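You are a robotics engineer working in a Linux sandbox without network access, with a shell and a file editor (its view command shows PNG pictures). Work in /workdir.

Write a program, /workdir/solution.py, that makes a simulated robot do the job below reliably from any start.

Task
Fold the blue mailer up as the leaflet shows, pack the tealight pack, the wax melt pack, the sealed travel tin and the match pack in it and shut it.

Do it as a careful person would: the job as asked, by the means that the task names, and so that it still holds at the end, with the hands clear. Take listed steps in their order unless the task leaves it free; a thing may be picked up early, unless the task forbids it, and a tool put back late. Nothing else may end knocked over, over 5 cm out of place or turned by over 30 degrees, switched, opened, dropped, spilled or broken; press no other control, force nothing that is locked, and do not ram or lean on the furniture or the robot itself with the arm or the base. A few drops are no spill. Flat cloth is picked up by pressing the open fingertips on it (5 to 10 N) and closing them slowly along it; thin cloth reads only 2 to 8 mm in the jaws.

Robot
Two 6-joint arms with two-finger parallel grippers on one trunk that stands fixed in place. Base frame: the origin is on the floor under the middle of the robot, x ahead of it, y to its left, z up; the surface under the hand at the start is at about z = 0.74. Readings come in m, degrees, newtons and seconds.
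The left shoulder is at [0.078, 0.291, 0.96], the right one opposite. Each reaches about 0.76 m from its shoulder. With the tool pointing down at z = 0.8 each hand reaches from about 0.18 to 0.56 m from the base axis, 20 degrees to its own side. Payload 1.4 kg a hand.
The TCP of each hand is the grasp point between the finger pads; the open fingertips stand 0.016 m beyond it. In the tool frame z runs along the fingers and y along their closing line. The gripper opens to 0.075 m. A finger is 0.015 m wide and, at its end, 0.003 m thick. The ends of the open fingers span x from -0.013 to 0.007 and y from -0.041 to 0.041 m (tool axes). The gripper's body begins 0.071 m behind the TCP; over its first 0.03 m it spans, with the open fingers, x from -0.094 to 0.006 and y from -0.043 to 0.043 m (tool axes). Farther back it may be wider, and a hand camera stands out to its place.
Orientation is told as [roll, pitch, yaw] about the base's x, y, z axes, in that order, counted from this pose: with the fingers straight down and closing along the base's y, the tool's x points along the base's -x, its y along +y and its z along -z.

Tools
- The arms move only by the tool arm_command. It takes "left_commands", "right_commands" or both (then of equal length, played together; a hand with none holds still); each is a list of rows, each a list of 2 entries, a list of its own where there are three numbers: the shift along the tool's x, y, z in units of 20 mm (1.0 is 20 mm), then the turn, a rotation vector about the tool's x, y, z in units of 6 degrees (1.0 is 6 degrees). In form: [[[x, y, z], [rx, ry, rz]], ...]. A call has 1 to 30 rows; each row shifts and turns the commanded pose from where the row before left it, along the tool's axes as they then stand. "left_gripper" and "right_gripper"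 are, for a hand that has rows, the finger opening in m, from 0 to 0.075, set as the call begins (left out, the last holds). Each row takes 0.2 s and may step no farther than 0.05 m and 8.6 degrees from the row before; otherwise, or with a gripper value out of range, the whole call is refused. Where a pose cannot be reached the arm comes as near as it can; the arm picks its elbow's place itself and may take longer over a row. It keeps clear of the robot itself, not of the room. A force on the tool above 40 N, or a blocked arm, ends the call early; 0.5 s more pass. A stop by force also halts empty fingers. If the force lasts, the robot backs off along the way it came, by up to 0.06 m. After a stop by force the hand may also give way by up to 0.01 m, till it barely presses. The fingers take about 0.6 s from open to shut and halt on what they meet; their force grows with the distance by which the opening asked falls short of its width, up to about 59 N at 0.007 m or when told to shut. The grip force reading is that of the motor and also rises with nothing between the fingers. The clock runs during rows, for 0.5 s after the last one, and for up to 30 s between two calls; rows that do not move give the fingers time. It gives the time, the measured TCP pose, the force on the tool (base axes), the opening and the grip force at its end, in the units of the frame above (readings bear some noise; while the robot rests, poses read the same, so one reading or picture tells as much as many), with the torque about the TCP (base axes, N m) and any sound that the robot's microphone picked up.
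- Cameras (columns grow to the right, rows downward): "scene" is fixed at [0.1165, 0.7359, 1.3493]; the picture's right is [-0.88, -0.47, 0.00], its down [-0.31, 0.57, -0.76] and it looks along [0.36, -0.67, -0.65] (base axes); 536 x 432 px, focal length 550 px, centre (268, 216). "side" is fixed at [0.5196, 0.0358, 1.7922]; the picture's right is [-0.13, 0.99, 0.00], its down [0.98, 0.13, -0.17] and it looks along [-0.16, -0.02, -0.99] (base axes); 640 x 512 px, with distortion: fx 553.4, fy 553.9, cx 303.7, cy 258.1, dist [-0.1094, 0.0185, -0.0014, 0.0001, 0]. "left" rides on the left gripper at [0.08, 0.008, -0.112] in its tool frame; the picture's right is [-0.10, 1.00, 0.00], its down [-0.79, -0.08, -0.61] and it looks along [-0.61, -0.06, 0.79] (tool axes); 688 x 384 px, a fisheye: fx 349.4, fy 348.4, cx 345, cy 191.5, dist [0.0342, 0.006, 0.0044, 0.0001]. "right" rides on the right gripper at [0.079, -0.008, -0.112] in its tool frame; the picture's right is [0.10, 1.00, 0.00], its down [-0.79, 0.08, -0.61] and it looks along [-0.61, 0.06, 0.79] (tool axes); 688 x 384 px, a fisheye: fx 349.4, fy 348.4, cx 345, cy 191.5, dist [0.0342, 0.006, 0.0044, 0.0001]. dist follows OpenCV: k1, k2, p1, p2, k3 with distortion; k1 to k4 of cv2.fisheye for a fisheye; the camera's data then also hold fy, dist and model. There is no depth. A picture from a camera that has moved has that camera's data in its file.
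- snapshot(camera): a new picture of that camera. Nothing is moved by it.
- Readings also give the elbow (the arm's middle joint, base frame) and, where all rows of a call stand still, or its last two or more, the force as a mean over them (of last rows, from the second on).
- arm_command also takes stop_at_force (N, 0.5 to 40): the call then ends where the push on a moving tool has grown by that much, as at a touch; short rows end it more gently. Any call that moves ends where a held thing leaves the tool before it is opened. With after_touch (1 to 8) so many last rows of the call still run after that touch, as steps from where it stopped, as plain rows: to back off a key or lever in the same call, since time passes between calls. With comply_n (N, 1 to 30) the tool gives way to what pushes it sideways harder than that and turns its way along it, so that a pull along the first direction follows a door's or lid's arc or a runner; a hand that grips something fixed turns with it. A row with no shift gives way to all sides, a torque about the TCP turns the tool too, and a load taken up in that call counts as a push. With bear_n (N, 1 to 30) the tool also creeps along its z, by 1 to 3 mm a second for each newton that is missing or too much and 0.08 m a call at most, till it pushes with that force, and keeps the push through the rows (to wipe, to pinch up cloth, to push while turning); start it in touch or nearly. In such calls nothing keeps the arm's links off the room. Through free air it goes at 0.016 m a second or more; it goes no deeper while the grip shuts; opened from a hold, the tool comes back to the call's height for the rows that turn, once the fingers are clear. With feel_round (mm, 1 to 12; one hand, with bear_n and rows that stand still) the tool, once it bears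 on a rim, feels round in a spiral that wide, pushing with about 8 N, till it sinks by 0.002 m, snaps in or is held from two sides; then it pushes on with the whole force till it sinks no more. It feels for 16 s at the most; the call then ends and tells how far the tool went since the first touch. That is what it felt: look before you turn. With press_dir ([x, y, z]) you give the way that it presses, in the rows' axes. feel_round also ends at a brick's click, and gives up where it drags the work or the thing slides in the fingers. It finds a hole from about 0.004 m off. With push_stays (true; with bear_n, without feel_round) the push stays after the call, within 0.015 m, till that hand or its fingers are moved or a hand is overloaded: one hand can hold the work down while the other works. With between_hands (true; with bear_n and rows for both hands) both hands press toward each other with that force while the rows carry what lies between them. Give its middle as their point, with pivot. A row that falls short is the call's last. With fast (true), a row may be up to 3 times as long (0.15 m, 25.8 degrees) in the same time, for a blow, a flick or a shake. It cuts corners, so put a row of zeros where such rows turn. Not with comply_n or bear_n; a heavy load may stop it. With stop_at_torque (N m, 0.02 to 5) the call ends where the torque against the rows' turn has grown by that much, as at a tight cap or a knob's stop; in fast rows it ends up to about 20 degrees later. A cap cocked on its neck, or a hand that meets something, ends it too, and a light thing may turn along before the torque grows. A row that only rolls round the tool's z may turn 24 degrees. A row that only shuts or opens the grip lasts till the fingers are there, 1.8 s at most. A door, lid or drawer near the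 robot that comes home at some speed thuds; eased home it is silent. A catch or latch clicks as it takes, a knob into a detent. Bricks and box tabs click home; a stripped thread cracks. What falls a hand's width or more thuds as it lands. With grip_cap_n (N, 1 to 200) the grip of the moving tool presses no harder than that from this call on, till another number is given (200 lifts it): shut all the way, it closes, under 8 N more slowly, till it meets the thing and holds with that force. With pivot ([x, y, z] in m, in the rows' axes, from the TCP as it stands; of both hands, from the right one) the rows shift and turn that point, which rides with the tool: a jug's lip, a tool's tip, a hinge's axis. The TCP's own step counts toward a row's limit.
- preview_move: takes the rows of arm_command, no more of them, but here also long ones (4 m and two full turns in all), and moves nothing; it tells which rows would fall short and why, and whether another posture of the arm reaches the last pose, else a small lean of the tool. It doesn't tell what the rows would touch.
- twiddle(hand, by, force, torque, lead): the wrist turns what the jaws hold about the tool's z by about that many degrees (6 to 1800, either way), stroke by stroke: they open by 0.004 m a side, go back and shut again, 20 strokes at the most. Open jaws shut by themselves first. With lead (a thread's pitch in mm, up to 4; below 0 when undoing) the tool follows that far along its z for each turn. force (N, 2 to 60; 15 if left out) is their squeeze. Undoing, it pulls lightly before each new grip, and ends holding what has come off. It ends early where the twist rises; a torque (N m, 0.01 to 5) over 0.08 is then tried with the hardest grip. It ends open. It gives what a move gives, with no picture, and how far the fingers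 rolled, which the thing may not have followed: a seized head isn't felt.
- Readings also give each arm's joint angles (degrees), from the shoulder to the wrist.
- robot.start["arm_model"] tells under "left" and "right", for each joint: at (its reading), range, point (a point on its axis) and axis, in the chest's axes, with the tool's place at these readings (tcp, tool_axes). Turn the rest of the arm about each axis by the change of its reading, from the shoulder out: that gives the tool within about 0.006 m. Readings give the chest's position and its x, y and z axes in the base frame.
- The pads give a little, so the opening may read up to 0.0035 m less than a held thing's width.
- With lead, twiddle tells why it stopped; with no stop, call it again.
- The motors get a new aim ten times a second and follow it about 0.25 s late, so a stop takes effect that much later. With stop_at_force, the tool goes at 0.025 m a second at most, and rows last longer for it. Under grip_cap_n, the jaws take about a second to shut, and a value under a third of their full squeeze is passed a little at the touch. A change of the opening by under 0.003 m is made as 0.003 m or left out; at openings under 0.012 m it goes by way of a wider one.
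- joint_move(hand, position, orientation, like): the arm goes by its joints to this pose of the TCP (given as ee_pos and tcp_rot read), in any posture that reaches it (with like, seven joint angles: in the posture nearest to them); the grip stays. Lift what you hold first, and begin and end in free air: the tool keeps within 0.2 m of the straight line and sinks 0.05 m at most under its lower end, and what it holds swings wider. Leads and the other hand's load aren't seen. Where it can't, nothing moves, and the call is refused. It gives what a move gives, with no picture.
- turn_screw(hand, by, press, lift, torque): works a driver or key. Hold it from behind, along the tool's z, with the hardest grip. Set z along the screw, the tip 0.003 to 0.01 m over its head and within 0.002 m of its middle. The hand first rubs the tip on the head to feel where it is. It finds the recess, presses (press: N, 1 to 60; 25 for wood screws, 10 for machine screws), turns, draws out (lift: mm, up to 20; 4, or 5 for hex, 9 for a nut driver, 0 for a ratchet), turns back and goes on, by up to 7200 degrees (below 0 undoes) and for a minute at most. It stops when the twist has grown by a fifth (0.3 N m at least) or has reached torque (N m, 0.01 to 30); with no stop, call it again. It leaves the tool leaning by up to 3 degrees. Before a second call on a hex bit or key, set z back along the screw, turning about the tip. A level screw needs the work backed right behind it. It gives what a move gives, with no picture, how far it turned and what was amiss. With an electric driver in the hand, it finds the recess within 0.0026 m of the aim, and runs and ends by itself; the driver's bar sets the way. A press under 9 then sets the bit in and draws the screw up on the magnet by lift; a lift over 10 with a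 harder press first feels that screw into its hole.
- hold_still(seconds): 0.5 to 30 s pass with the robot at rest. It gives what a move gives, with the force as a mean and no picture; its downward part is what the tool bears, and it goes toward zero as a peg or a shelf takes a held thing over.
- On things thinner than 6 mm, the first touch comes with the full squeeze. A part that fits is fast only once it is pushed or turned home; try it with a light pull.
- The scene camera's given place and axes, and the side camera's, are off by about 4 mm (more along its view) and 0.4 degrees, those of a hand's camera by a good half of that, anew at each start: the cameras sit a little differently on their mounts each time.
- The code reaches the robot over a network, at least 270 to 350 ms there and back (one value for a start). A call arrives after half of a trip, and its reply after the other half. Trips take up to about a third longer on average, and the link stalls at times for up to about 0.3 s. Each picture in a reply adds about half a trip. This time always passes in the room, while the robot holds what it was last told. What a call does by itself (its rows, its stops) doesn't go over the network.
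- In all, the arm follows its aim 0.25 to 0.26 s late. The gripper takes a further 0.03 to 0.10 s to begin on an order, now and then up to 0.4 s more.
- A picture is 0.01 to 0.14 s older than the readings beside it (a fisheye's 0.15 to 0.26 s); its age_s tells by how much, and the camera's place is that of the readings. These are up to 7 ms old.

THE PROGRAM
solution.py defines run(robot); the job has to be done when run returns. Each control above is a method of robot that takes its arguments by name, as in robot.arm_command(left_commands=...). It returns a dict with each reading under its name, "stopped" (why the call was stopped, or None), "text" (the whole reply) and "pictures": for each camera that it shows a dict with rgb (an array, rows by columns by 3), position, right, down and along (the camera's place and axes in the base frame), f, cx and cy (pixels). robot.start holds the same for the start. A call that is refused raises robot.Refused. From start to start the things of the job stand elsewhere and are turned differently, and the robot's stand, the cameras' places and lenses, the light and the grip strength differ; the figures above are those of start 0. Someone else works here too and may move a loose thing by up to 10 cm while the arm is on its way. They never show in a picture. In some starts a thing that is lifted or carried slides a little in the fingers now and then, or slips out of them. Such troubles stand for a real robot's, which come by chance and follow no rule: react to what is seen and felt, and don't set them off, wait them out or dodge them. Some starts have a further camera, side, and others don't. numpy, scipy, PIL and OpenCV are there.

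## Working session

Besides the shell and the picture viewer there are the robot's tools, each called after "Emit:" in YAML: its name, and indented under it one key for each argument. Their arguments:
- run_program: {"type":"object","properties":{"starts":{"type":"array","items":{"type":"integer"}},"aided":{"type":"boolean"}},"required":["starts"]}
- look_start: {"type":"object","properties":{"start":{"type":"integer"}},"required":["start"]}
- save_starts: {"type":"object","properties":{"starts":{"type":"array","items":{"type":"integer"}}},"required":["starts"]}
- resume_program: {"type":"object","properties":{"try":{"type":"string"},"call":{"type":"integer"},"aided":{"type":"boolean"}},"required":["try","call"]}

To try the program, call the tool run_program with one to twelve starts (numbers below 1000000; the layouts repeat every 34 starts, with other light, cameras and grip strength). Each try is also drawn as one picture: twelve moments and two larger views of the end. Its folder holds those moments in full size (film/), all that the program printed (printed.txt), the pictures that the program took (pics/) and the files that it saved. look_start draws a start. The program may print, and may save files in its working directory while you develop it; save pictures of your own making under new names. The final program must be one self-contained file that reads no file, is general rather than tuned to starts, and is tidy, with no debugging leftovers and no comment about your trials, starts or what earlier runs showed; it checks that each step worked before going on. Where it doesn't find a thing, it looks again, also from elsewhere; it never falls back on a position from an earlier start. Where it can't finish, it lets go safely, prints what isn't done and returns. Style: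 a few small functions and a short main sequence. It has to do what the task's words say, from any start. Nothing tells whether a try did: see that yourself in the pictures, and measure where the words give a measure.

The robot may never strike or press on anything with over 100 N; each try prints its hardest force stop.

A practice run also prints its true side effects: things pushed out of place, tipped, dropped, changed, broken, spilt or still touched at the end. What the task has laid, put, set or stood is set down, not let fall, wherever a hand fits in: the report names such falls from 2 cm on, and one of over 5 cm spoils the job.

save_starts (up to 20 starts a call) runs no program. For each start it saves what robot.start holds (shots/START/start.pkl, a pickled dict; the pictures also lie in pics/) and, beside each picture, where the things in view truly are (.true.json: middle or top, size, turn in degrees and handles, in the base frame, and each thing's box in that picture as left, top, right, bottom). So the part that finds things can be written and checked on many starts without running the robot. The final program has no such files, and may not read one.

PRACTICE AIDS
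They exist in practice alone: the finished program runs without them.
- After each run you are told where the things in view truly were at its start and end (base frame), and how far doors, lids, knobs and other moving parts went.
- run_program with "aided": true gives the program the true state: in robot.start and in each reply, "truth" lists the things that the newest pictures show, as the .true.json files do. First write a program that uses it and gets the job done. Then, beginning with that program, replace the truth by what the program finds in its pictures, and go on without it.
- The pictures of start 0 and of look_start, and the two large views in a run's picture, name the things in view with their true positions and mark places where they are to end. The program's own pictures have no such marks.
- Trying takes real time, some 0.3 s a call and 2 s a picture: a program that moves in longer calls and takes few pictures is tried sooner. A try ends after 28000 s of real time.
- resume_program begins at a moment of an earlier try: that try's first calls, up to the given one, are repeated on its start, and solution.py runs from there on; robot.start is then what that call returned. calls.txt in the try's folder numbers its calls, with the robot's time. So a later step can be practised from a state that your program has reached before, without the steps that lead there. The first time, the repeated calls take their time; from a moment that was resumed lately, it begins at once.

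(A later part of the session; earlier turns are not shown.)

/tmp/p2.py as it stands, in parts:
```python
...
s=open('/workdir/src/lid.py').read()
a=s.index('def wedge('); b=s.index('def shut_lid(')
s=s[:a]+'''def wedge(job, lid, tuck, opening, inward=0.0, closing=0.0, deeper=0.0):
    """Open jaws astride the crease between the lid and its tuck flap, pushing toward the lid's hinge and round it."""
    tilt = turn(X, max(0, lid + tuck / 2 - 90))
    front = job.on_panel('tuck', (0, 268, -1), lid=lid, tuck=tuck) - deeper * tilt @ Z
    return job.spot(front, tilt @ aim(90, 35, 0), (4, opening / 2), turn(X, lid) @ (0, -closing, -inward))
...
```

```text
truly, at the start (base frame, m): blue mailer middle [0.436, 0.157, 0.741], turned -96.0 degrees; tealight pack middle [0.309, 0.392, 0.749], turned 171.0 degrees; blue mailer inside top [0.44, 0.157, 0.743], turned -96.0 degrees; wax melt pack middle [0.387, 0.496, 0.749], turned 122.0 degrees; sealed travel tin middle [0.377, -0.12, 0.75], turned -56.0 degrees; match pack middle [0.341, -0.215, 0.748], turned 155.0 degrees; blue mailer right front ear middle [0.338, 0.05, 0.741], turned to -0.0 degrees (shut 90.0, open 0.0); blue mailer left front ear middle [0.361, 0.281, 0.741], turned to -0.0 degrees (shut 90.0, open 0.0); blue mailer left inner wall middle [0.454, 0.343, 0.741], turned to 0.0 degrees (shut 90.0, open 0.0); blue mailer left wall top middle [0.451, 0.311, 0.741], turned to 0.0 degrees (shut 90.0, open 0.0); blue mailer left outer wall middle [0.448, 0.279, 0.741], turned to -0.0 degrees (shut 90.0, open 0.0); blue mailer right inner wall middle [0.417, -0.028, 0.741], turned to 0.0 degrees (shut 90.0, open 0.0); blue mailer right wall top middle [0.42, 0.003, 0.741], turned to 0.0 degrees (shut 90.0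, open 0.0); blue mailer right outer wall middle [0.424, 0.035, 0.741], turned to -0.0 degrees (shut 90.0, open 0.0); blue mailer front wall middle [0.349, 0.166, 0.741], turned to 0.0 degrees (shut 90.0, open 0.0); blue mailer left back ear middle [0.534, 0.264, 0.741], turned to 0.0 degrees (shut 90.0, open 0.0)
truly, at the end (base frame, m): blue mailer middle [0.404, 0.011, 0.741], turned -94.0 degrees; blue votive cup middle [0.39, -0.41, 0.766], turned -90.0 degrees; green votive cup middle [0.39, -0.51, 0.766], turned -90.0 degrees; white votive cup middle [0.49, -0.41, 0.766], turned -90.0 degrees; blue mailer left wall top middle [0.411, 0.1, 0.8], turned to 80.2 degrees (shut 90.0, open 0.0); blue mailer right wall top middle [0.397, -0.079, 0.8], turned to 81.3 degrees (shut 90.0, open 0.0); blue mailer left outer wall middle [0.411, 0.104, 0.771], turned to 89.6 degrees (shut 90.0, open 0.0); blue mailer left inner wall middle [0.41, 0.097, 0.772], turned to 98.9 degrees (shut 90.0, open 0.0); blue mailer right outer wall middle [0.397, -0.083, 0.771], turned to 89.6 degrees (shut 90.0, open 0.0); blue mailer right inner wall middle [0.397, -0.076, 0.772], turned to 98.0 degrees (shut 90.0, open 0.0); red votive cup middle [0.49, -0.51, 0.766], turned -90.0 degrees; blue mailer front wall middle [0.344, 0.015, 0.77], turned to 89.1 degrees (shut 90.0, open 0.0); blue mailer tuck flap middle [0.347, 0.015, 0.769], turned to 88.6 degrees (shut 90.0, open 0.0); blue mailer lid middle [0.404, 0.011, 0.797], turned to 91.0 degrees (shut 90.0, open 0.0); blue mailer back wall middle [0.462, 0.006, 0.771], turned to 91.3 degrees (shut 90.0, open 0.0)
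truly, parts that move: blue mailer right front ear turns from 90 (shut) to 0 (open) degrees: -0 at the start, -29.4 to 166.1 on the way, 89.5 at the end; blue mailer left front ear turns from 90 (shut) to 0 (open) degrees: -0 at the start, -29.4 to 166.4 on the way, 89.5 at the end; blue mailer left inner wall turns from 90 (shut) to 0 (open) degrees: 0 at the start, 0 to 110.3 on the way, 98.9 at the end; blue mailer left wall top turns from 90 (shut) to 0 (open) degrees: 0 at the start, 0 to 99 on the way, 80.2 at the end; blue mailer left outer wall turns from 90 (shut) to 0 (open) degrees: -0 at the start, -0 to 90.6 on the way, 89.6 at the end; blue mailer right inner wall turns from 90 (shut) to 0 (open) degrees: 0 at the start, 0 to 110.2 on the way, 98 at the end; blue mailer right wall top turns from 90 (shut) to 0 (open) degrees: 0 at the start, 0 to 98.1 on the way, 81.3 at the end; blue mailer right outer wall turns from 90 (shut) to 0 (open) degrees: -0 at the start, -0 to 90.6 on the way, 89.6 at the end

start 63: the program ran to its end; ended at 1007 s after 574 calls; force stops 2, the hardest at 45 N; side effects: none; picture: runs/075_start63/film.png
truly, at the start (base frame, m): blue mailer middle [0.316, 0.024, 0.741], turned -106.0 degrees; tealight pack middle [0.594, 0.351, 0.749], turned -153.0 degrees; blue mailer inside top [0.32, 0.022, 0.743], turned -106.0 degrees; wax melt pack middle [0.469, 0.274, 0.749], turned -169.0 degrees; sealed travel tin middle [0.406, -0.231, 0.75], turned -178.0 degrees; match pack middle [0.39, -0.353, 0.748], turned 70.0 degrees; blue mailer right outer wall middle [0.282, -0.094, 0.741], turned to -0.0 degrees (shut 90.0, open 0.0); blue mailer right wall top middle [0.273, -0.125, 0.741], turned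 to 0.0 degrees (shut 90.0, open 0.0); blue mailer right back ear middle [0.367, -0.112, 0.741], turned to 0.0 degrees (shut 90.0, open 0.0); blue mailer right inner wall middle [0.264, -0.156, 0.741], turned to 0.0 degrees (shut 90.0, open 0.0); blue mailer right front ear middle [0.2, -0.064, 0.741], turned to -0.0 degrees (shut 90.0, open 0.0); blue mailer right lid wing middle [0.456, -0.125, 0.741], turned to 0.0 degrees (shut 90.0, open 0.0); blue mailer back wall middle [0.401, -0.001, 0.741], turned to -0.0 degrees (shut 90.0, open 0.0); blue mailer front wall middle [0.232, 0.048, 0.741], turned to 0.0 degrees (shut 90.0, open 0.0); blue mailer lid middle [0.484, -0.025, 0.741], turned to -0.0 degrees (shut 90.0, open 0.0); blue mailer left back ear middle [0.432, 0.111, 0.741], turned to 0.0 degrees (shut 90.0, open 0.0)
truly, at the end (base frame, m): blue votive cup middle [0.34, -0.51, 0.766], turned -90.0 degrees; blue mailer left wall top middle [0.412, 0.102, 0.8], turned to 80.3 degrees (shut 90.0, open 0.0); white votive cup middle [0.44, -0.51, 0.766], turned -90.0 degrees; blue mailer right wall top middle [0.408, -0.079, 0.8], turned to 81.4 degrees (shut 90.0, open 0.0); blue mailer left outer wall middle [0.412, 0.105, 0.771], turned to 89.6 degrees (shut 90.0, open 0.0); blue mailer left inner wall middle [0.412, 0.098, 0.772], turned to 98.9 degrees (shut 90.0, open 0.0); blue mailer left lid wing middle [0.412, 0.093, 0.776], turned to 92.4 degrees (shut 90.0, open 0.0); blue mailer right outer wall middle [0.407, -0.082, 0.771], turned to 89.6 degrees (shut 90.0, open 0.0); blue mailer right inner wall middle [0.408, -0.075, 0.772], turned to 97.8 degrees (shut 90.0, open 0.0); green votive cup middle [0.34, -0.61, 0.766], turned -90.0 degrees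; blue mailer front wall middle [0.351, 0.013, 0.77], turned to 89.2 degrees (shut 90.0, open 0.0); blue mailer tuck flap middle [0.354, 0.013, 0.769], turned to 88.5 degrees (shut 90.0, open 0.0); blue mailer lid middle [0.41, 0.011, 0.797], turned to 91.1 degrees (shut 90.0, open 0.0); red votive cup middle [0.44, -0.61, 0.766], turned -90.0 degrees; blue mailer back wall middle [0.468, 0.01, 0.771], turned to 91.2 degrees (shut 90.0, open 0.0)
truly, parts that move: blue mailer right outer wall turns from 90 (shut) to 0 (open) degrees: -0 at the start, -0 to 90.6 on the way, 89.6 at the end; blue mailer right wall top turns from 90 (shut) to 0 (open) degrees: 0 at the start, 0 to 98.9 on the way, 81.4 at the end; blue mailer right back ear turns from 90 (shut) to 0 (open) degrees: 0 at the start, -61.1 to 172 on the way, 89.5 at the end; blue mailer right inner wall turns from 90 (shut) to 0 (open) degrees: 0 at the start, 0 to 111.5 on the way, 97.8 at the end; blue mailer right front ear turns from 90 (shut) to 0 (open) degrees: -0 at the start, -37.8 to 165.2 on the way, 89.5 at the end; blue mailer right lid wing turns from 90 (shut) to 0 (open) degrees: 0 at the start, 0 to 172 on the way, 92.7 at the end; blue mailer back wall turns from 90 (shut) to 0 (open) degrees: -0 at the start, -0 to 155.7 on the way, 91.2 at the end; blue mailer front wall turns from 90 (shut) to 0 (open) degrees: 0 at the start, 0 to 149.5 on the way, 89.2 at the end

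start 64: the program ran to its end; ended at 873 s after 504 calls; force stops 0; side effects: none; picture: runs/075_start64/film.png
truly, at the start (base frame, m): blue mailer middle [0.452, 0.168, 0.741], turned 84.0 degrees; tealight pack middle [0.293, 0.424, 0.749], turned -20.0 degrees; blue mailer inside top [0.448, 0.168, 0.743], turned 84.0 degrees; wax melt pack middle [0.402, 0.448, 0.749], turned 103.0 degrees; sealed travel tin middle [0.352, -0.204, 0.75], turned 91.0 degrees; match pack middle [0.505, -0.139, 0.748], turned -87.0 degrees; blue mailer left lid wing middle [0.266, 0.084, 0.741], turned to 0.0 degrees (shut 90.0, open 0.0); blue mailer left back ear middle [0.353, 0.062, 0.741], turned to 0.0 degrees (shut 90.0, open 0.0); blue mailer left inner wall middle [0.432, -0.018, 0.741], turned to 0.0 degrees (shut 90.0, open 0.0); blue mailer right lid wing middle [0.289, 0.29, 0.741], turned to 0.0 degrees (shut 90.0, open 0.0); blue mailer left wall top middle [0.435, 0.014, 0.741], turned to 0.0 degrees (shut 90.0, open 0.0); blue mailer right back ear middle [0.379, 0.293, 0.741], turned to 0.0 degrees (shut 90.0, open 0.0); blue mailer left outer wall middle [0.439, 0.046, 0.741], turned to -0.0 degrees (shut 90.0, open 0.0); blue mailer lid middle [0.279, 0.187, 0.741], turned to -0.0 degrees (shut 90.0, open 0.0); blue mailer back wall middle [0.365, 0.178, 0.741], turned to -0.0 degrees (shut 90.0, open 0.0); blue mailer right outer wall middle [0.466, 0.29, 0.741], turned to -0.0 degrees (shut 90.0, open 0.0)
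truly, at the end (base frame, m): blue votive cup middle [0.34, -0.46, 0.766], turned -90.0 degrees; white votive cup middle [0.44, -0.46, 0.766], turned -90.0 degrees; blue mailer left wall top middle [0.413, 0.098, 0.8], turned to 80.4 degrees (shut 90.0, open 0.0); green votive cup middle [0.34, -0.56, 0.766], turned -90.0 degrees; blue mailer left outer wall middle [0.413, 0.101, 0.771], turned to 89.6 degrees (shut 90.0, open 0.0); blue mailer left inner wall middle [0.413, 0.094, 0.772], turned to 98.8 degrees (shut 90.0, open 0.0); blue mailer left lid wing middle [0.412, 0.089, 0.776], turned to 92.4 degrees (shut 90.0, open 0.0); blue mailer right wall top middle [0.411, -0.082, 0.8], turned to 80.5 degrees (shut 90.0, open 0.0); blue mailer right outer wall middle [0.411, -0.086, 0.771], turned to 89.6 degrees (shut 90.0, open 0.0); blue mailer right inner wall middle [0.411, -0.079, 0.772], turned to 98.7 degrees (shut 90.0, open 0.0); red votive cup middle [0.44, -0.56, 0.766], turned -90.0 degrees; blue mailer front wall middle [0.352, 0.008, 0.77], turned to 89.1 degrees (shut 90.0, open 0.0); blue mailer lid middle [0.412, 0.008, 0.797], turned to 91.0 degrees (shut 90.0, open 0.0); blue mailer back wall middle [0.47, 0.007, 0.771], turned to 91.3 degrees (shut 90.0, open 0.0)
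truly, parts that move: blue mailer left lid wing turns from 90 (shut) to 0 (open) degrees: 0 at the start, -1.2 to 172 on the way, 92.4 at the end; blue mailer left back ear turns from 90 (shut) to 0 (open) degrees: 0 at the start, -44.7 to 170.9 on the way, 89.5 at the end; blue mailer left inner wall turns from 90 (shut) to 0 (open) degrees: 0 at the start, 0 to 110.2 on the way, 98.8 at the end; blue mailer right lid wing turns from 90 (shut) to 0 (open) degrees: 0 at the start, 0 to 172 on the way, 91 at the end; blue mailer left wall top turns from 90 (shut) to 0 (open) degrees: 0 at the start, 0 to 99 on the way, 80.4 at the end; blue mailer right back ear turns from 90 (shut) to 0 (open) degrees: 0 at the start, -44.7 to 172 on the way, 89.5 at the end; blue mailer left outer wall turns from 90 (shut) to 0 (open) degrees: -0 at the start, -0 to 90.6 on the way, 89.6 at the end; blue mailer lid turns from 90 (shut) to 0 (open) degrees: -0 at the start, -15 to 91 on the way, 91 at the end

start 65: the program ran to its end; ended at 905 s after 513 calls; force stops 0; side effects: none; picture: runs/075_start65/film.png
truly, at the start (base frame, m): blue mailer middle [0.341, -0.089, 0.741], turned -69.0 degrees; tealight pack middle [0.437, 0.295, 0.749], turned 21.0 degrees; blue mailer inside top [0.344, -0.088, 0.743], turned -69.0 degrees; wax melt pack middle [0.296, 0.184, 0.749], turned -72.0 degrees; sealed travel tin middle [0.397, -0.4, 0.75], turned 99.0 degrees; match pack middle [0.577, -0.253, 0.748], turned -173.0 degrees; blue mailer left wall top middle [0.285, 0.055, 0.741], turned to 0.0 degrees (shut 90.0, open 0.0); blue mailer left outer wall middle [0.297, 0.025, 0.741], turned to -0.0 degrees (shut 90.0, open 0.0); blue mailer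 left inner wall middle [0.274, 0.085, 0.741], turned to 0.0 degrees (shut 90.0, open 0.0); blue mailer right front ear middle [0.301, -0.229, 0.741], turned to -0.0 degrees (shut 90.0, open 0.0); blue mailer right outer wall middle [0.385, -0.204, 0.741], turned to -0.0 degrees (shut 90.0, open 0.0); blue mailer right wall top middle [0.396, -0.234, 0.741], turned to 0.0 degrees (shut 90.0, open 0.0); blue mailer left front ear middle [0.218, -0.012, 0.741], turned to -0.0 degrees (shut 90.0, open 0.0); blue mailer right inner wall middle [0.408, -0.264, 0.741], turned to 0.0 degrees (shut 90.0, open 0.0); blue mailer left back ear middle [0.38, 0.05, 0.741], turned to 0.0 degrees (shut 90.0, open 0.0); blue mailer front wall middle [0.259, -0.121, 0.741], turned to 0.0 degrees (shut 90.0, open 0.0)
truly, at the end (base frame, m): blue votive cup middle [0.34, -0.56, 0.766], turned -90.0 degrees; blue mailer left wall top middle [0.423, 0.1, 0.8], turned to 80.6 degrees (shut 90.0, open 0.0); blue mailer right wall top middle [0.426, -0.08, 0.8], turned to 80.5 degrees (shut 90.0, open 0.0); blue mailer left outer wall middle [0.423, 0.104, 0.771], turned to 89.6 degrees (shut 90.0, open 0.0); blue mailer left inner wall middle [0.424, 0.097, 0.772], turned to 98.6 degrees (shut 90.0, open 0.0); blue mailer right outer wall middle [0.426, -0.083, 0.771], turned to 89.6 degrees (shut 90.0, open 0.0); blue mailer right inner wall middle [0.426, -0.076, 0.772], turned to 98.7 degrees (shut 90.0, open 0.0); blue mailer right lid wing middle [0.426, -0.071, 0.776], turned to 91.2 degrees (shut 90.0, open 0.0); white votive cup middle [0.44, -0.56, 0.766], turned -90.0 degrees; blue mailer front wall middle [0.366, 0.009, 0.77], turned to 89.2 degrees (shut 90.0, open 0.0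); blue mailer tuck flap middle [0.369, 0.009, 0.769], turned to 88.5 degrees (shut 90.0, open 0.0); blue mailer lid middle [0.425, 0.01, 0.797], turned to 91.0 degrees (shut 90.0, open 0.0); green votive cup middle [0.34, -0.66, 0.766], turned -90.0 degrees; red votive cup middle [0.44, -0.66, 0.766], turned -90.0 degrees; blue mailer back wall middle [0.483, 0.011, 0.771], turned to 91.3 degrees (shut 90.0, open 0.0)
truly, parts that move: blue mailer left wall top turns from 90 (shut) to 0 (open) degrees: 0 at the start, 0 to 98.9 on the way, 80.6 at the end; blue mailer left outer wall turns from 90 (shut) to 0 (open) degrees: -0 at the start, -0 to 90.6 on the way, 89.6 at the end; blue mailer left inner wall turns from 90 (shut) to 0 (open) degrees: 0 at the start, 0 to 108.1 on the way, 98.6 at the end; blue mailer right front ear turns from 90 (shut) to 0 (open) degrees: -0 at the start, -29.5 to 166.7 on the way, 89.5 at the end; blue mailer right outer wall turns from 90 (shut) to 0 (open) degrees: -0 at the start, -0 to 90.6 on the way, 89.6 at the end; blue mailer right wall top turns from 90 (shut) to 0 (open) degrees: 0 at the start, 0 to 99 on the way, 80.5 at the end; blue mailer left front ear turns from 90 (shut) to 0 (open) degrees: -0 at the start, -29.5 to 166.5 on the way, 89.5 at the end; blue mailer right inner wall turns from 90 (shut) to 0 (open) degrees: 0 at the start, 0 to 111.2 on the way, 98.7 at the end

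start 66: the program ran to its end; ended at 909 s after 507 calls; force stops 0; side effects: none; picture: runs/075_start66/film.png
truly, at the start (base frame, m): blue mailer middle [0.421, 0.066, 0.741], turned -76.0 degrees; tealight pack middle [0.407, 0.35, 0.749], turned 8.0 degrees; blue mailer inside top [0.425, 0.067, 0.743], turned -76.0 degrees; wax melt pack middle [0.667, 0.337, 0.749], turned -18.0 degrees; sealed travel tin middle [0.644, -0.296, 0.75], turned -88.0 degrees; match pack middle [0.588, -0.167, 0.748], turned -105.0 degrees; blue votive cup middle [0.44, -0.51, 0.766], turned -90.0 degrees; green votive cup middle [0.44, -0.61, 0.766], turned -90.0 degrees; blue mailer left front ear middle [0.309, 0.158, 0.741], turned to -0.0 degrees (shut 90.0, open 0.0); white votive cup middle [0.54, -0.51, 0.766], turned -90.0 degrees; blue mailer left outer wall middle [0.391, 0.185, 0.741], turned to -0.0 degrees (shut 90.0, open 0.0); blue mailer left wall top middle [0.383, 0.217, 0.741], turned to 0.0 degrees (shut 90.0, open 0.0); blue mailer left inner wall middle [0.376, 0.247, 0.741], turned to 0.0 degrees (shut 90.0, open 0.0); blue mailer front wall middle [0.336, 0.045, 0.741], turned to 0.0 degrees (shut 90.0, open 0.0); red votive cup middle [0.54, -0.61, 0.766], turned -90.0 degrees; blue mailer left back ear middle [0.477, 0.2, 0.741], turned to 0.0 degrees (shut 90.0, open 0.0)
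truly, at the end (base frame, m): blue mailer middle [0.415, 0.013, 0.741], turned -91.0 degrees; blue mailer left wall top middle [0.416, 0.104, 0.8], turned to 80.2 degrees (shut 90.0, open 0.0); blue votive cup middle [0.44, -0.51, 0.766], turned -90.0 degrees; blue mailer left outer wall middle [0.416, 0.107, 0.771], turned to 89.6 degrees (shut 90.0, open 0.0); blue mailer left inner wall middle [0.416, 0.1, 0.772], turned to 99.0 degrees (shut 90.0, open 0.0); blue mailer right wall top middle [0.413, -0.077, 0.8], turned to 81.0 degrees (shut 90.0, open 0.0); blue mailer right outer wall middle [0.413, -0.08, 0.771], turned to 89.6 degrees (shut 90.0, open 0.0); blue mailer right inner wall middle [0.413, -0.073, 0.772], turned to 98.2 degrees (shut 90.0, open 0.0); white votive cup middle [0.54, -0.51, 0.766], turned -90.0 degrees; blue mailer front wall middle [0.355, 0.014, 0.77], turned to 89.2 degrees (shut 90.0, open 0.0); green votive cup middle [0.44, -0.61, 0.766], turned -90.0 degrees; blue mailer lid middle [0.415, 0.013, 0.797], turned to 91.0 degrees (shut 90.0, open 0.0); blue mailer back wall middle [0.473, 0.012, 0.771], turned to 91.3 degrees (shut 90.0, open 0.0); red votive cup middle [0.54, -0.61, 0.766], turned -90.0 degrees
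truly, parts that move: blue mailer left front ear turns from 90 (shut) to 0 (open) degrees: -0 at the start, -39.8 to 165.5 on the way, 89.5 at the end; blue mailer left outer wall turns from 90 (shut) to 0 (open) degrees: -0 at the start, -0 to 90.7 on the way, 89.6 at the end; blue mailer left wall top turns from 90 (shut) to 0 (open) degrees: 0 at the start, 0 to 98.2 on the way, 80.2 at the end; blue mailer left inner wall turns from 90 (shut) to 0 (open) degrees: 0 at the start, 0 to 111.6 on the way, 99 at the end; blue mailer front wall turns from 90 (shut) to 0 (open) degrees: 0 at the start, 0 to 150.1 on the way, 89.2 at the end; blue mailer left back ear turns from 90 (shut) to 0 (open) degrees: 0 at the start, -30.6 to 169.7 on the way, 89.5 at the end; blue mailer right front ear turns from 90 (shut) to 0 (open) degrees: -0 at the start, -39.8 to 166.3 on the way, 89.5 at the end; blue mailer right inner wall turns from 90 (shut) to 0 (open) degrees: 0 at the start, 0 to 107.3 on the way, 98.2 at the end

start 67: the program ran to its end; ended at 918 s after 514 calls; force stops 0; side effects: none; picture: runs/075_start67/film.png
truly, at the start (base frame, m): blue mailer middle [0.382, -0.031, 0.741], turned -95.0 degrees; tealight pack middle [0.513, 0.181, 0.749], turned 111.0 degrees; blue mailer inside top [0.386, -0.032, 0.743], turned -95.0 degrees; wax melt pack middle [0.499, 0.31, 0.749], turned -130.0 degrees; sealed travel tin middle [0.462, -0.268, 0.75], turned 171.0 degrees; match pack middle [0.518, -0.418, 0.748], turned -172.0 degrees; blue mailer right wall top middle [0.368, -0.186, 0.741], turned to 0.0 degrees (shut 90.0, open 0.0); blue mailer right outer wall middle [0.371, -0.153, 0.741], turned to -0.0 degrees (shut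 90.0, open 0.0); blue mailer right inner wall middle [0.365, -0.217, 0.741], turned to 0.0 degrees (shut 90.0, open 0.0); blue mailer right front ear middle [0.285, -0.139, 0.741], turned to -0.0 degrees (shut 90.0, open 0.0); blue mailer right back ear middle [0.458, -0.154, 0.741], turned to 0.0 degrees (shut 90.0, open 0.0); blue mailer front wall middle [0.294, -0.024, 0.741], turned to 0.0 degrees (shut 90.0, open 0.0); blue mailer back wall middle [0.469, -0.039, 0.741], turned to -0.0 degrees (shut 90.0, open 0.0); blue mailer right lid wing middle [0.548, -0.15, 0.741], turned to 0.0 degrees (shut 90.0, open 0.0); blue mailer lid middle [0.555, -0.047, 0.741], turned to -0.0 degrees (shut 90.0, open 0.0); blue mailer left outer wall middle [0.392, 0.091, 0.741], turned to -0.0 degrees (shut 90.0, open 0.0)
truly, at the end (base frame, m): blue mailer left wall top middle [0.397, 0.092, 0.8], turned to 80.6 degrees (shut 90.0, open 0.0); blue mailer right wall top middle [0.403, -0.088, 0.8], turned to 83.4 degrees (shut 90.0, open 0.0); blue mailer left outer wall middle [0.397, 0.095, 0.771], turned to 89.6 degrees (shut 90.0, open 0.0); blue mailer left inner wall middle [0.397, 0.088, 0.772], turned to 98.6 degrees (shut 90.0, open 0.0); blue mailer left lid wing middle [0.397, 0.084, 0.776], turned to 90.9 degrees (shut 90.0, open 0.0); blue votive cup middle [0.39, -0.56, 0.766], turned -90.0 degrees; blue mailer right outer wall middle [0.403, -0.091, 0.771], turned to 89.6 degrees (shut 90.0, open 0.0); blue mailer right inner wall middle [0.403, -0.084, 0.772], turned to 95.9 degrees (shut 90.0, open 0.0); blue mailer right lid wing middle [0.403, -0.08, 0.776], turned to 90.5 degrees (shut 90.0, open 0.0); white votive cup middle [0.49, -0.56, 0.766],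 turned -90.0 degrees; blue mailer front wall middle [0.341, 0.0, 0.77], turned to 89.1 degrees (shut 90.0, open 0.0); blue mailer tuck flap middle [0.344, 0.0, 0.769], turned to 88.6 degrees (shut 90.0, open 0.0); blue mailer lid middle [0.4, 0.002, 0.797], turned to 91.0 degrees (shut 90.0, open 0.0); green votive cup middle [0.39, -0.66, 0.766], turned -90.0 degrees; blue mailer back wall middle [0.458, 0.004, 0.771], turned to 91.3 degrees (shut 90.0, open 0.0); red votive cup middle [0.49, -0.66, 0.766], turned -90.0 degrees
truly, parts that move: blue mailer right wall top turns from 90 (shut) to 0 (open) degrees: 0 at the start, 0 to 98.9 on the way, 83.4 at the end; blue mailer right outer wall turns from 90 (shut) to 0 (open) degrees: -0 at the start, -0 to 90.6 on the way, 89.6 at the end; blue mailer right inner wall turns from 90 (shut) to 0 (open) degrees: 0 at the start, 0 to 110.5 on the way, 95.9 at the end; blue mailer right front ear turns from 90 (shut) to 0 (open) degrees: -0 at the start, -35.8 to 166.1 on the way, 89.5 at the end; blue mailer right back ear turns from 90 (shut) to 0 (open) degrees: 0 at the start, -48.3 to 170.4 on the way, 89.5 at the end; blue mailer front wall turns from 90 (shut) to 0 (open) degrees: 0 at the start, 0 to 149 on the way, 89.1 at the end; blue mailer back wall turns from 90 (shut) to 0 (open) degrees: -0 at the start, -0 to 152 on the way, 91.3 at the end; blue mailer right lid wing turns from 90 (shut) to 0 (open) degrees: 0 at the start, 0 to 172 on the way, 90.5 at the end
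```

```bash
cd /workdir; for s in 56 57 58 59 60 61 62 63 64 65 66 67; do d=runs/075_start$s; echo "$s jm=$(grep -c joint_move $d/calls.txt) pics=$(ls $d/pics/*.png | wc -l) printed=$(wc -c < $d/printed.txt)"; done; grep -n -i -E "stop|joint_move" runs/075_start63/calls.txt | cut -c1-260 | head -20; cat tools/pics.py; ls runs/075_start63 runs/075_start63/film
```

```text
56 jm=0 pics=142 printed=0
57 jm=0 pics=147 printed=0
58 jm=0 pics=151 printed=0
59 jm=0 pics=154 printed=0
60 jm=0 pics=156 printed=0
61 jm=2 pics=163 printed=0
62 jm=0 pics=155 printed=0
63 jm=4 pics=178 printed=0
64 jm=0 pics=156 printed=0
65 jm=0 pics=154 printed=0
66 jm=0 pics=157 printed=0
67 jm=0 pics=158 printed=0
191:191 342.2 s joint_move
193:193 346.6 s joint_move
249:249 453.4 s joint_move
251:251 457.8 s joint_move
"""pics.py cols scale RUN.START first last [camera] -> montage of the program's pictures by call number"""
import sys,glob,cv2,numpy as np,json,os
cols,sc=int(sys.argv[1]),float(sys.argv[2]); r,s=sys.argv[3].split('.'); a,b=int(sys.argv[4]),int(sys.argv[5]); cam=sys.argv[6] if len(sys.argv)>6 else ''
d='/workdir/runs/%03d_start%s/pics/'%(int(r),s); ims=[]
for f in sorted(glob.glob(d+'*%s.png'%cam)):
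    n=int(os.path.basename(f).split('_')[0])
    if a<=n<=b:
        im=cv2.resize(cv2.imread(f),None,fx=sc,fy=sc,interpolation=cv2.INTER_AREA); cv2.putText(im,os.path.basename(f)[:-4],(4,16),0,0.55,(0,0,255),2); ims.append(im)
h,w=max(i.shape[0] for i in ims),max(i.shape[1] for i in ims)
ims=[cv2.copyMakeBorder(i,0,h-i.shape[0],0,w-i.shape[1],0) for i in ims]; ims+=[ims[0]*0]*(-len(ims)%cols)
cv2.imwrite('/workdir/view/a.png',np.vstack([np.hstack(ims[k:k+cols]) for k in range(0,len(ims),cols)])); print(len(ims))
runs/075_start63:
calls.txt
film
film.png
pics
printed.txt
solution.py

runs/075_start63/film:
00_0s.png
01_91s.png
02_153s.png
03_314s.png
04_457s.png
05_528s.png
06_617s.png
07_748s.png
08_843s.png
09_891s.png
10_942s.png
11_1007s.png
```

View /workdir/runs/075_start63/film.png

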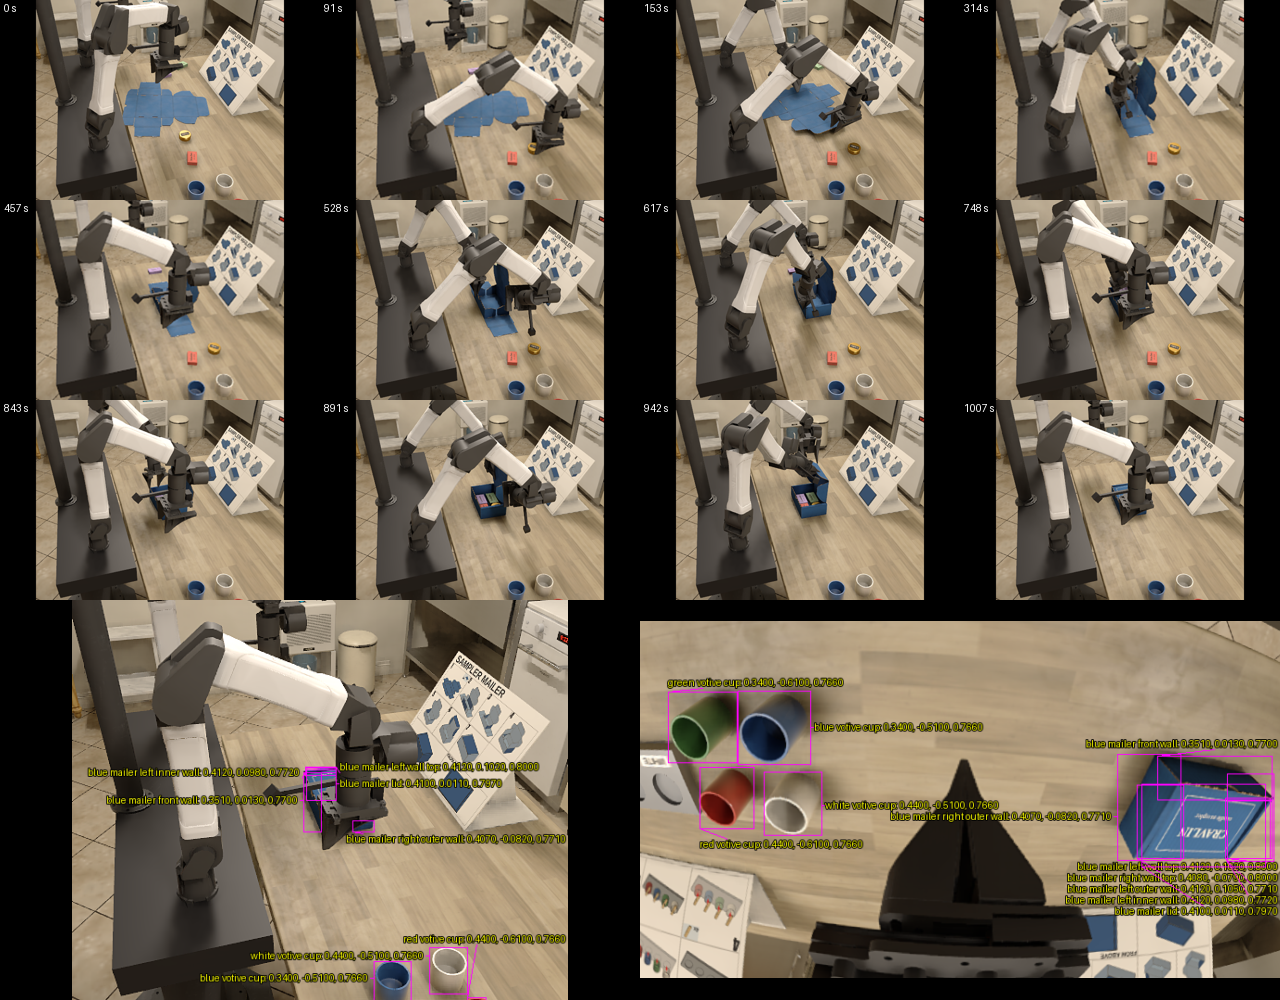

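```bash
cd /workdir; ls runs/075_start56/pics/*.png | tail -16; cat > tools/lastin.py <<'E'
"""lastin.py RUN [k] [camera] -> montage of the k-th last picture of a camera in each start"""
import sys,glob,cv2,numpy as np
r=int(sys.argv[1]); k=int(sys.argv[2]); cam=sys.argv[3]; ims=[]
for d in sorted(glob.glob('/workdir/runs/%03d_start*'%r)):
    f=sorted(glob.glob(d+'/pics/*_%s.png'%cam))[-k]
    im=cv2.imread(f); im=np.uint8(255*(im/255.)**0.7); im=cv2.resize(im,(516,288),interpolation=cv2.INTER_AREA)
    cv2.putText(im,d.split('start')[-1]+' '+f.split('/')[-1][:-4],(4,16),0,0.55,(0,0,255),2); ims.append(im)
ims+=[ims[0]*0]*(-len(ims)%3)
cv2.imwrite('/workdir/view/a.png',np.vstack([np.hstack(ims[k:k+3]) for k in range(0,len(ims),3)]))
E
python3 tools/lastin.py 75 2 right; sed -n 180,196p runs/075_start63/calls.txt | cut -c1-200; sed -n 238,252p runs/075_start63/calls.txt | cut -c1-200
```

```text
runs/075_start56/pics/443_left.png
runs/075_start56/pics/444_right.png
runs/075_start56/pics/445_scene.png
runs/075_start56/pics/458_left.png
runs/075_start56/pics/459_right.png
runs/075_start56/pics/460_scene.png
runs/075_start56/pics/466_left.png
runs/075_start56/pics/467_right.png
runs/075_start56/pics/468_scene.png
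runs/075_start56/pics/470_left.png
runs/075_start56/pics/471_right.png
runs/075_start56/pics/472_scene.png
runs/075_start56/pics/495_left.png
runs/075_start56/pics/496_right.png
runs/075_start56/pics/497_scene.png
runs/075_start56/pics/498_side.png
180 320.9 s snapshot
181 321.4 s snapshot
182 322.0 s snapshot
183 324.8 s arm_command
184 326.2 s arm_command
185 327.9 s arm_command
186 331.4 s arm_command
187 332.8 s arm_command
188 334.5 s arm_command
189 337.9 s arm_command
190 341.2 s arm_command
191 342.2 s joint_move
192 345.5 s arm_command
193 346.6 s joint_move
194 346.9 s snapshot
195 347.4 s snapshot
196 347.9 s snapshot
238 432.3 s snapshot
239 432.8 s snapshot
240 433.3 s snapshot
241 436.1 s arm_command
242 437.5 s arm_command
243 439.1 s arm_command
244 442.6 s arm_command
245 444.0 s arm_command
246 445.6 s arm_command
247 449.1 s arm_command
248 452.4 s arm_command
249 453.4 s joint_move
250 456.7 s arm_command
251 457.8 s joint_move
252 458.1 s snapshot
```

View /workdir/view/a.png

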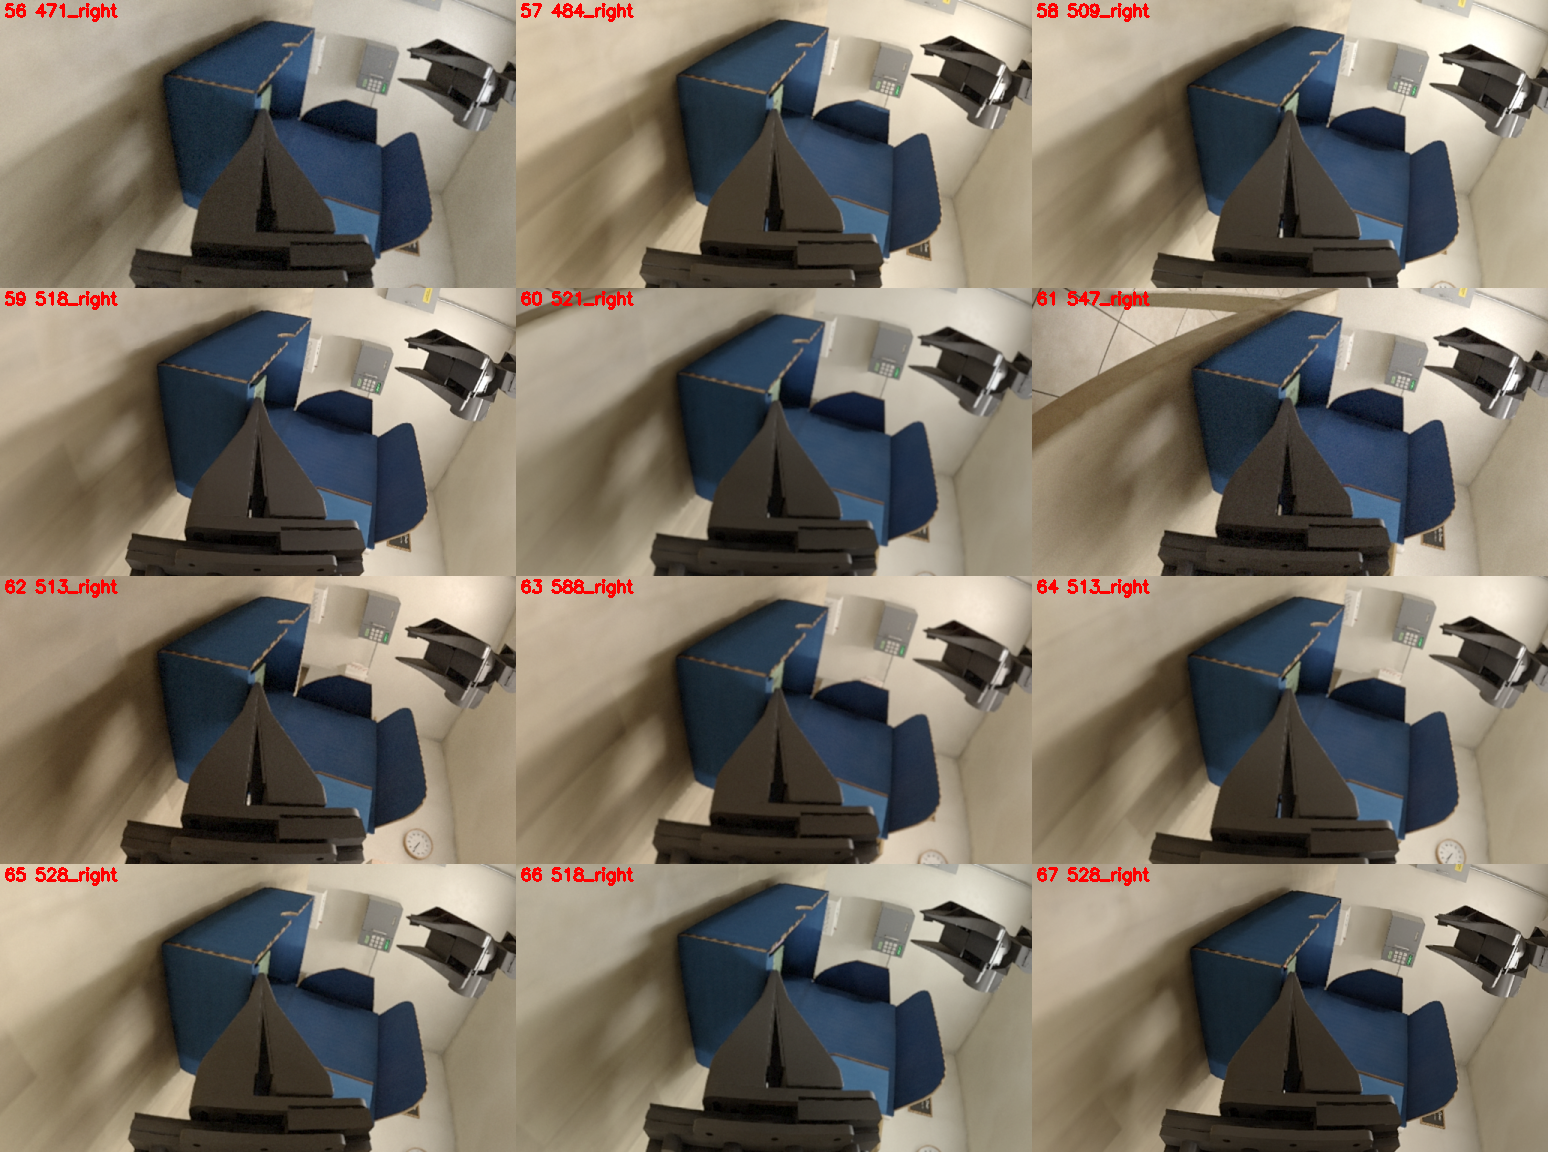

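```bash
cd /workdir; python3 tools/lastin.py 75 2 left
```

```text
(no output)
```

View /workdir/view/a.png

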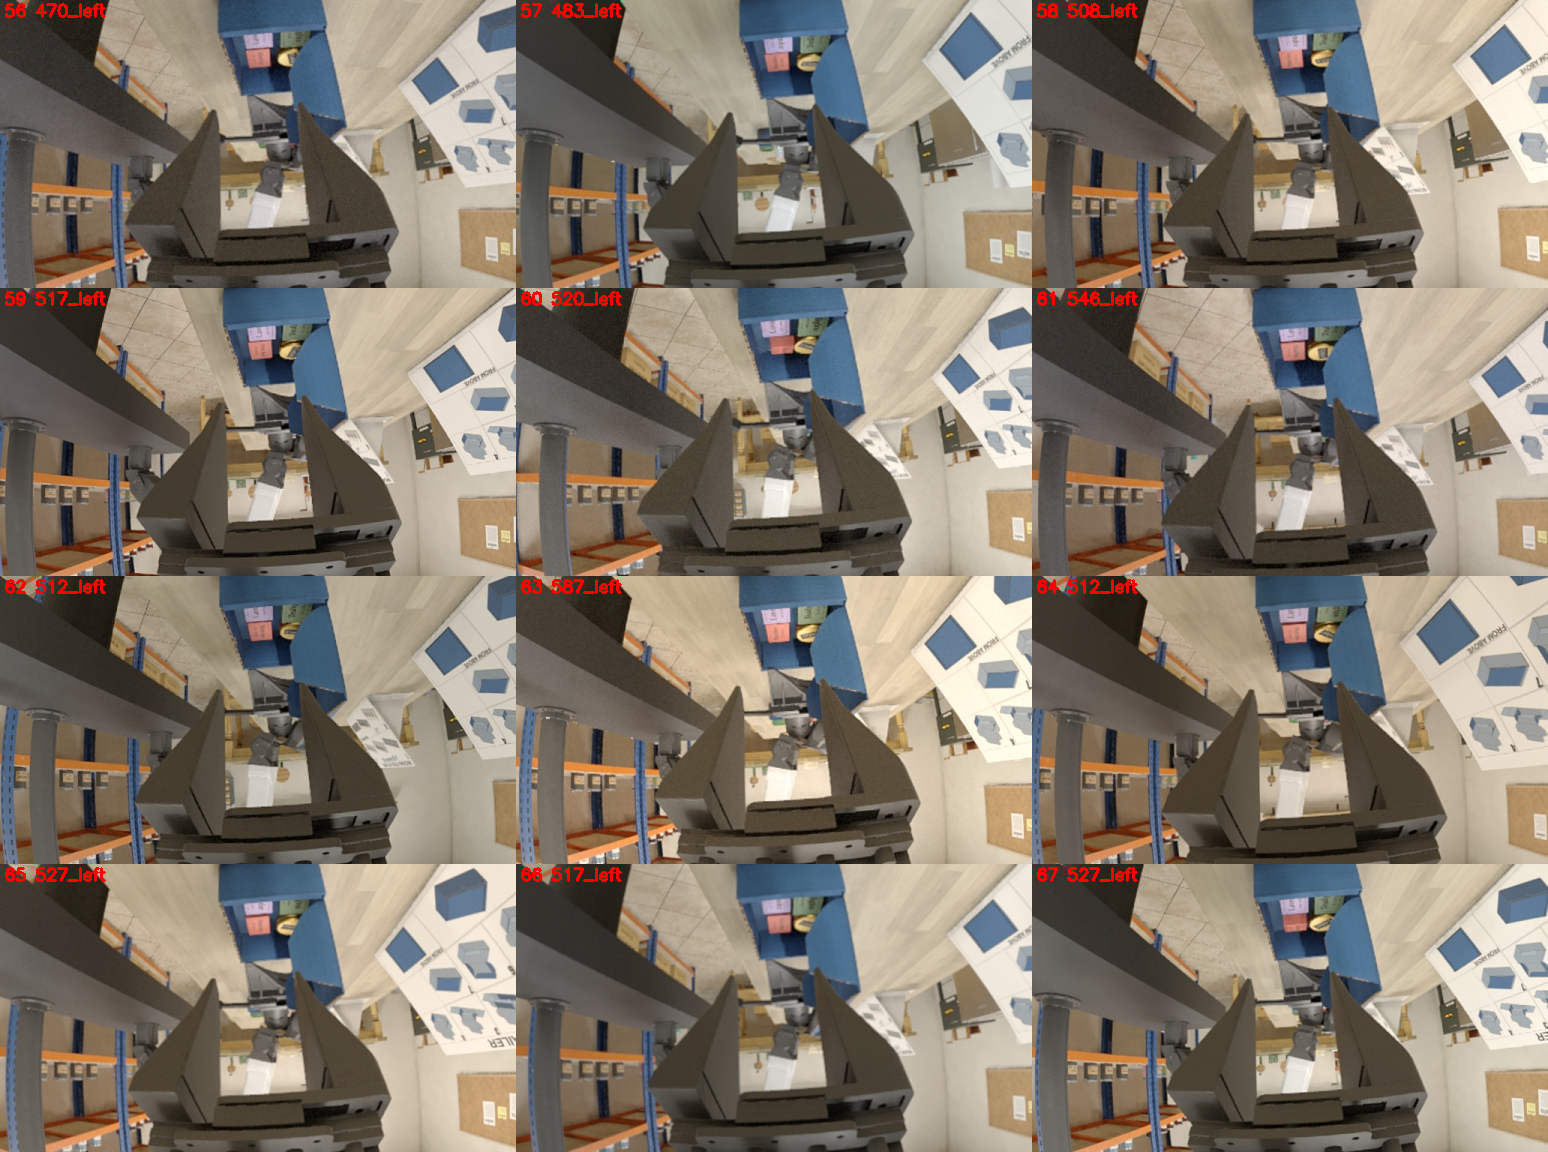

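```bash
cd /workdir; ls runs/075_start63/pics/*.png | sed 's/.*pics\///' | tr '\n' ' ' | cut -c1-2600; echo; sed -n 160,183p runs/075_start63/calls.txt | tr '\n' ';'; echo; grep -n joint_move runs/075_start61/calls.txt
```

```text
000_left.png 000_right.png 000_scene.png 000_side.png 002_scene.png 003_side.png 004_left.png 005_right.png 007_left.png 010_left.png 013_left.png 015_left.png 018_left.png 020_left.png 024_right.png 027_right.png 029_right.png 032_right.png 034_right.png 037_right.png 040_left.png 042_right.png 044_left.png 047_left.png 049_left.png 061_left.png 065_right.png 076_right.png 082_left.png 083_right.png 084_scene.png 093_left.png 094_right.png 095_scene.png 099_left.png 100_right.png 101_scene.png 109_left.png 110_right.png 111_scene.png 113_left.png 114_right.png 115_scene.png 144_left.png 145_right.png 146_scene.png 155_left.png 156_right.png 157_scene.png 173_left.png 174_right.png 175_scene.png 178_left.png 179_right.png 180_scene.png 187_left.png 189_right.png 190_scene.png 193_left.png 194_right.png 195_scene.png 212_left.png 213_right.png 214_scene.png 227_left.png 228_right.png 229_scene.png 230_side.png 233_left.png 234_right.png 235_scene.png 247_left.png 248_right.png 249_scene.png 255_left.png 256_right.png 257_scene.png 273_left.png 274_right.png 275_scene.png 288_left.png 289_right.png 290_scene.png 291_side.png 294_left.png 295_right.png 296_scene.png 303_left.png 304_right.png 305_scene.png 308_left.png 309_right.png 310_scene.png 321_left.png 322_right.png 324_scene.png 327_left.png 328_right.png 329_scene.png 333_left.png 334_right.png 335_scene.png 339_left.png 340_right.png 341_scene.png 347_left.png 348_right.png 349_scene.png 366_left.png 367_right.png 368_scene.png 374_left.png 375_right.png 376_scene.png 385_left.png 386_right.png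 387_scene.png 404_left.png 405_right.png 406_scene.png 411_left.png 412_right.png 413_scene.png 416_left.png 425_left.png 428_left.png 436_left.png 437_scene.png 444_left.png 448_left.png 455_left.png 456_scene.png 463_left.png 467_right.png 474_right.png 475_scene.png 482_right.png 486_right.png 493_right.png 494_scene.png 501_right.png 504_left.png 505_right.png 506_scene.png 509_left.png 510_right.png 511_scene.png 518_left.png 519_right.png 520_scene.png 522_left.png 523_right.png 524_scene.png 529_left.png 530_right.png 531_scene.png 544_left.png 545_right.png 546_scene.png 548_left.png 549_right.png 550_scene.png 560_left.png 561_right.png 562_scene.png 575_left.png 576_right.png 577_scene.png 583_left.png 584_right.png 585_scene.png 587_left.png 588_right.png 589_scene.png 611_left.png 612_right.png 613_scene.png 614_side.png 

160 277.2 s snapshot;161 280.5 s arm_command;162 281.7 s arm_command;163 282.0 s snapshot;164 282.5 s snapshot;165 283.0 s snapshot;166 285.4 s arm_command;167 287.3 s arm_command;168 289.2 s arm_command;169 292.3 s arm_command;170 295.3 s arm_command;171 297.9 s arm_command;172 300.0 s arm_command;173 302.4 s arm_command;174 306.9 s arm_command;175 310.0 s arm_command;176 312.5 s arm_command;177 314.1 s arm_command;178 317.4 s hold_still;179 320.6 s arm_command;180 320.9 s snapshot;181 321.4 s snapshot;182 322.0 s snapshot;183 324.8 s arm_command;
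65:65 115.0 s joint_move
67:67 119.2 s joint_move
```

```bash
cd /workdir; python3 tools/pics.py 3 0.72 63.63 0 0 >/dev/null 2>&1; python3 tools/pics.py 3 0.72 75.63 193 229
```

```text
9
```

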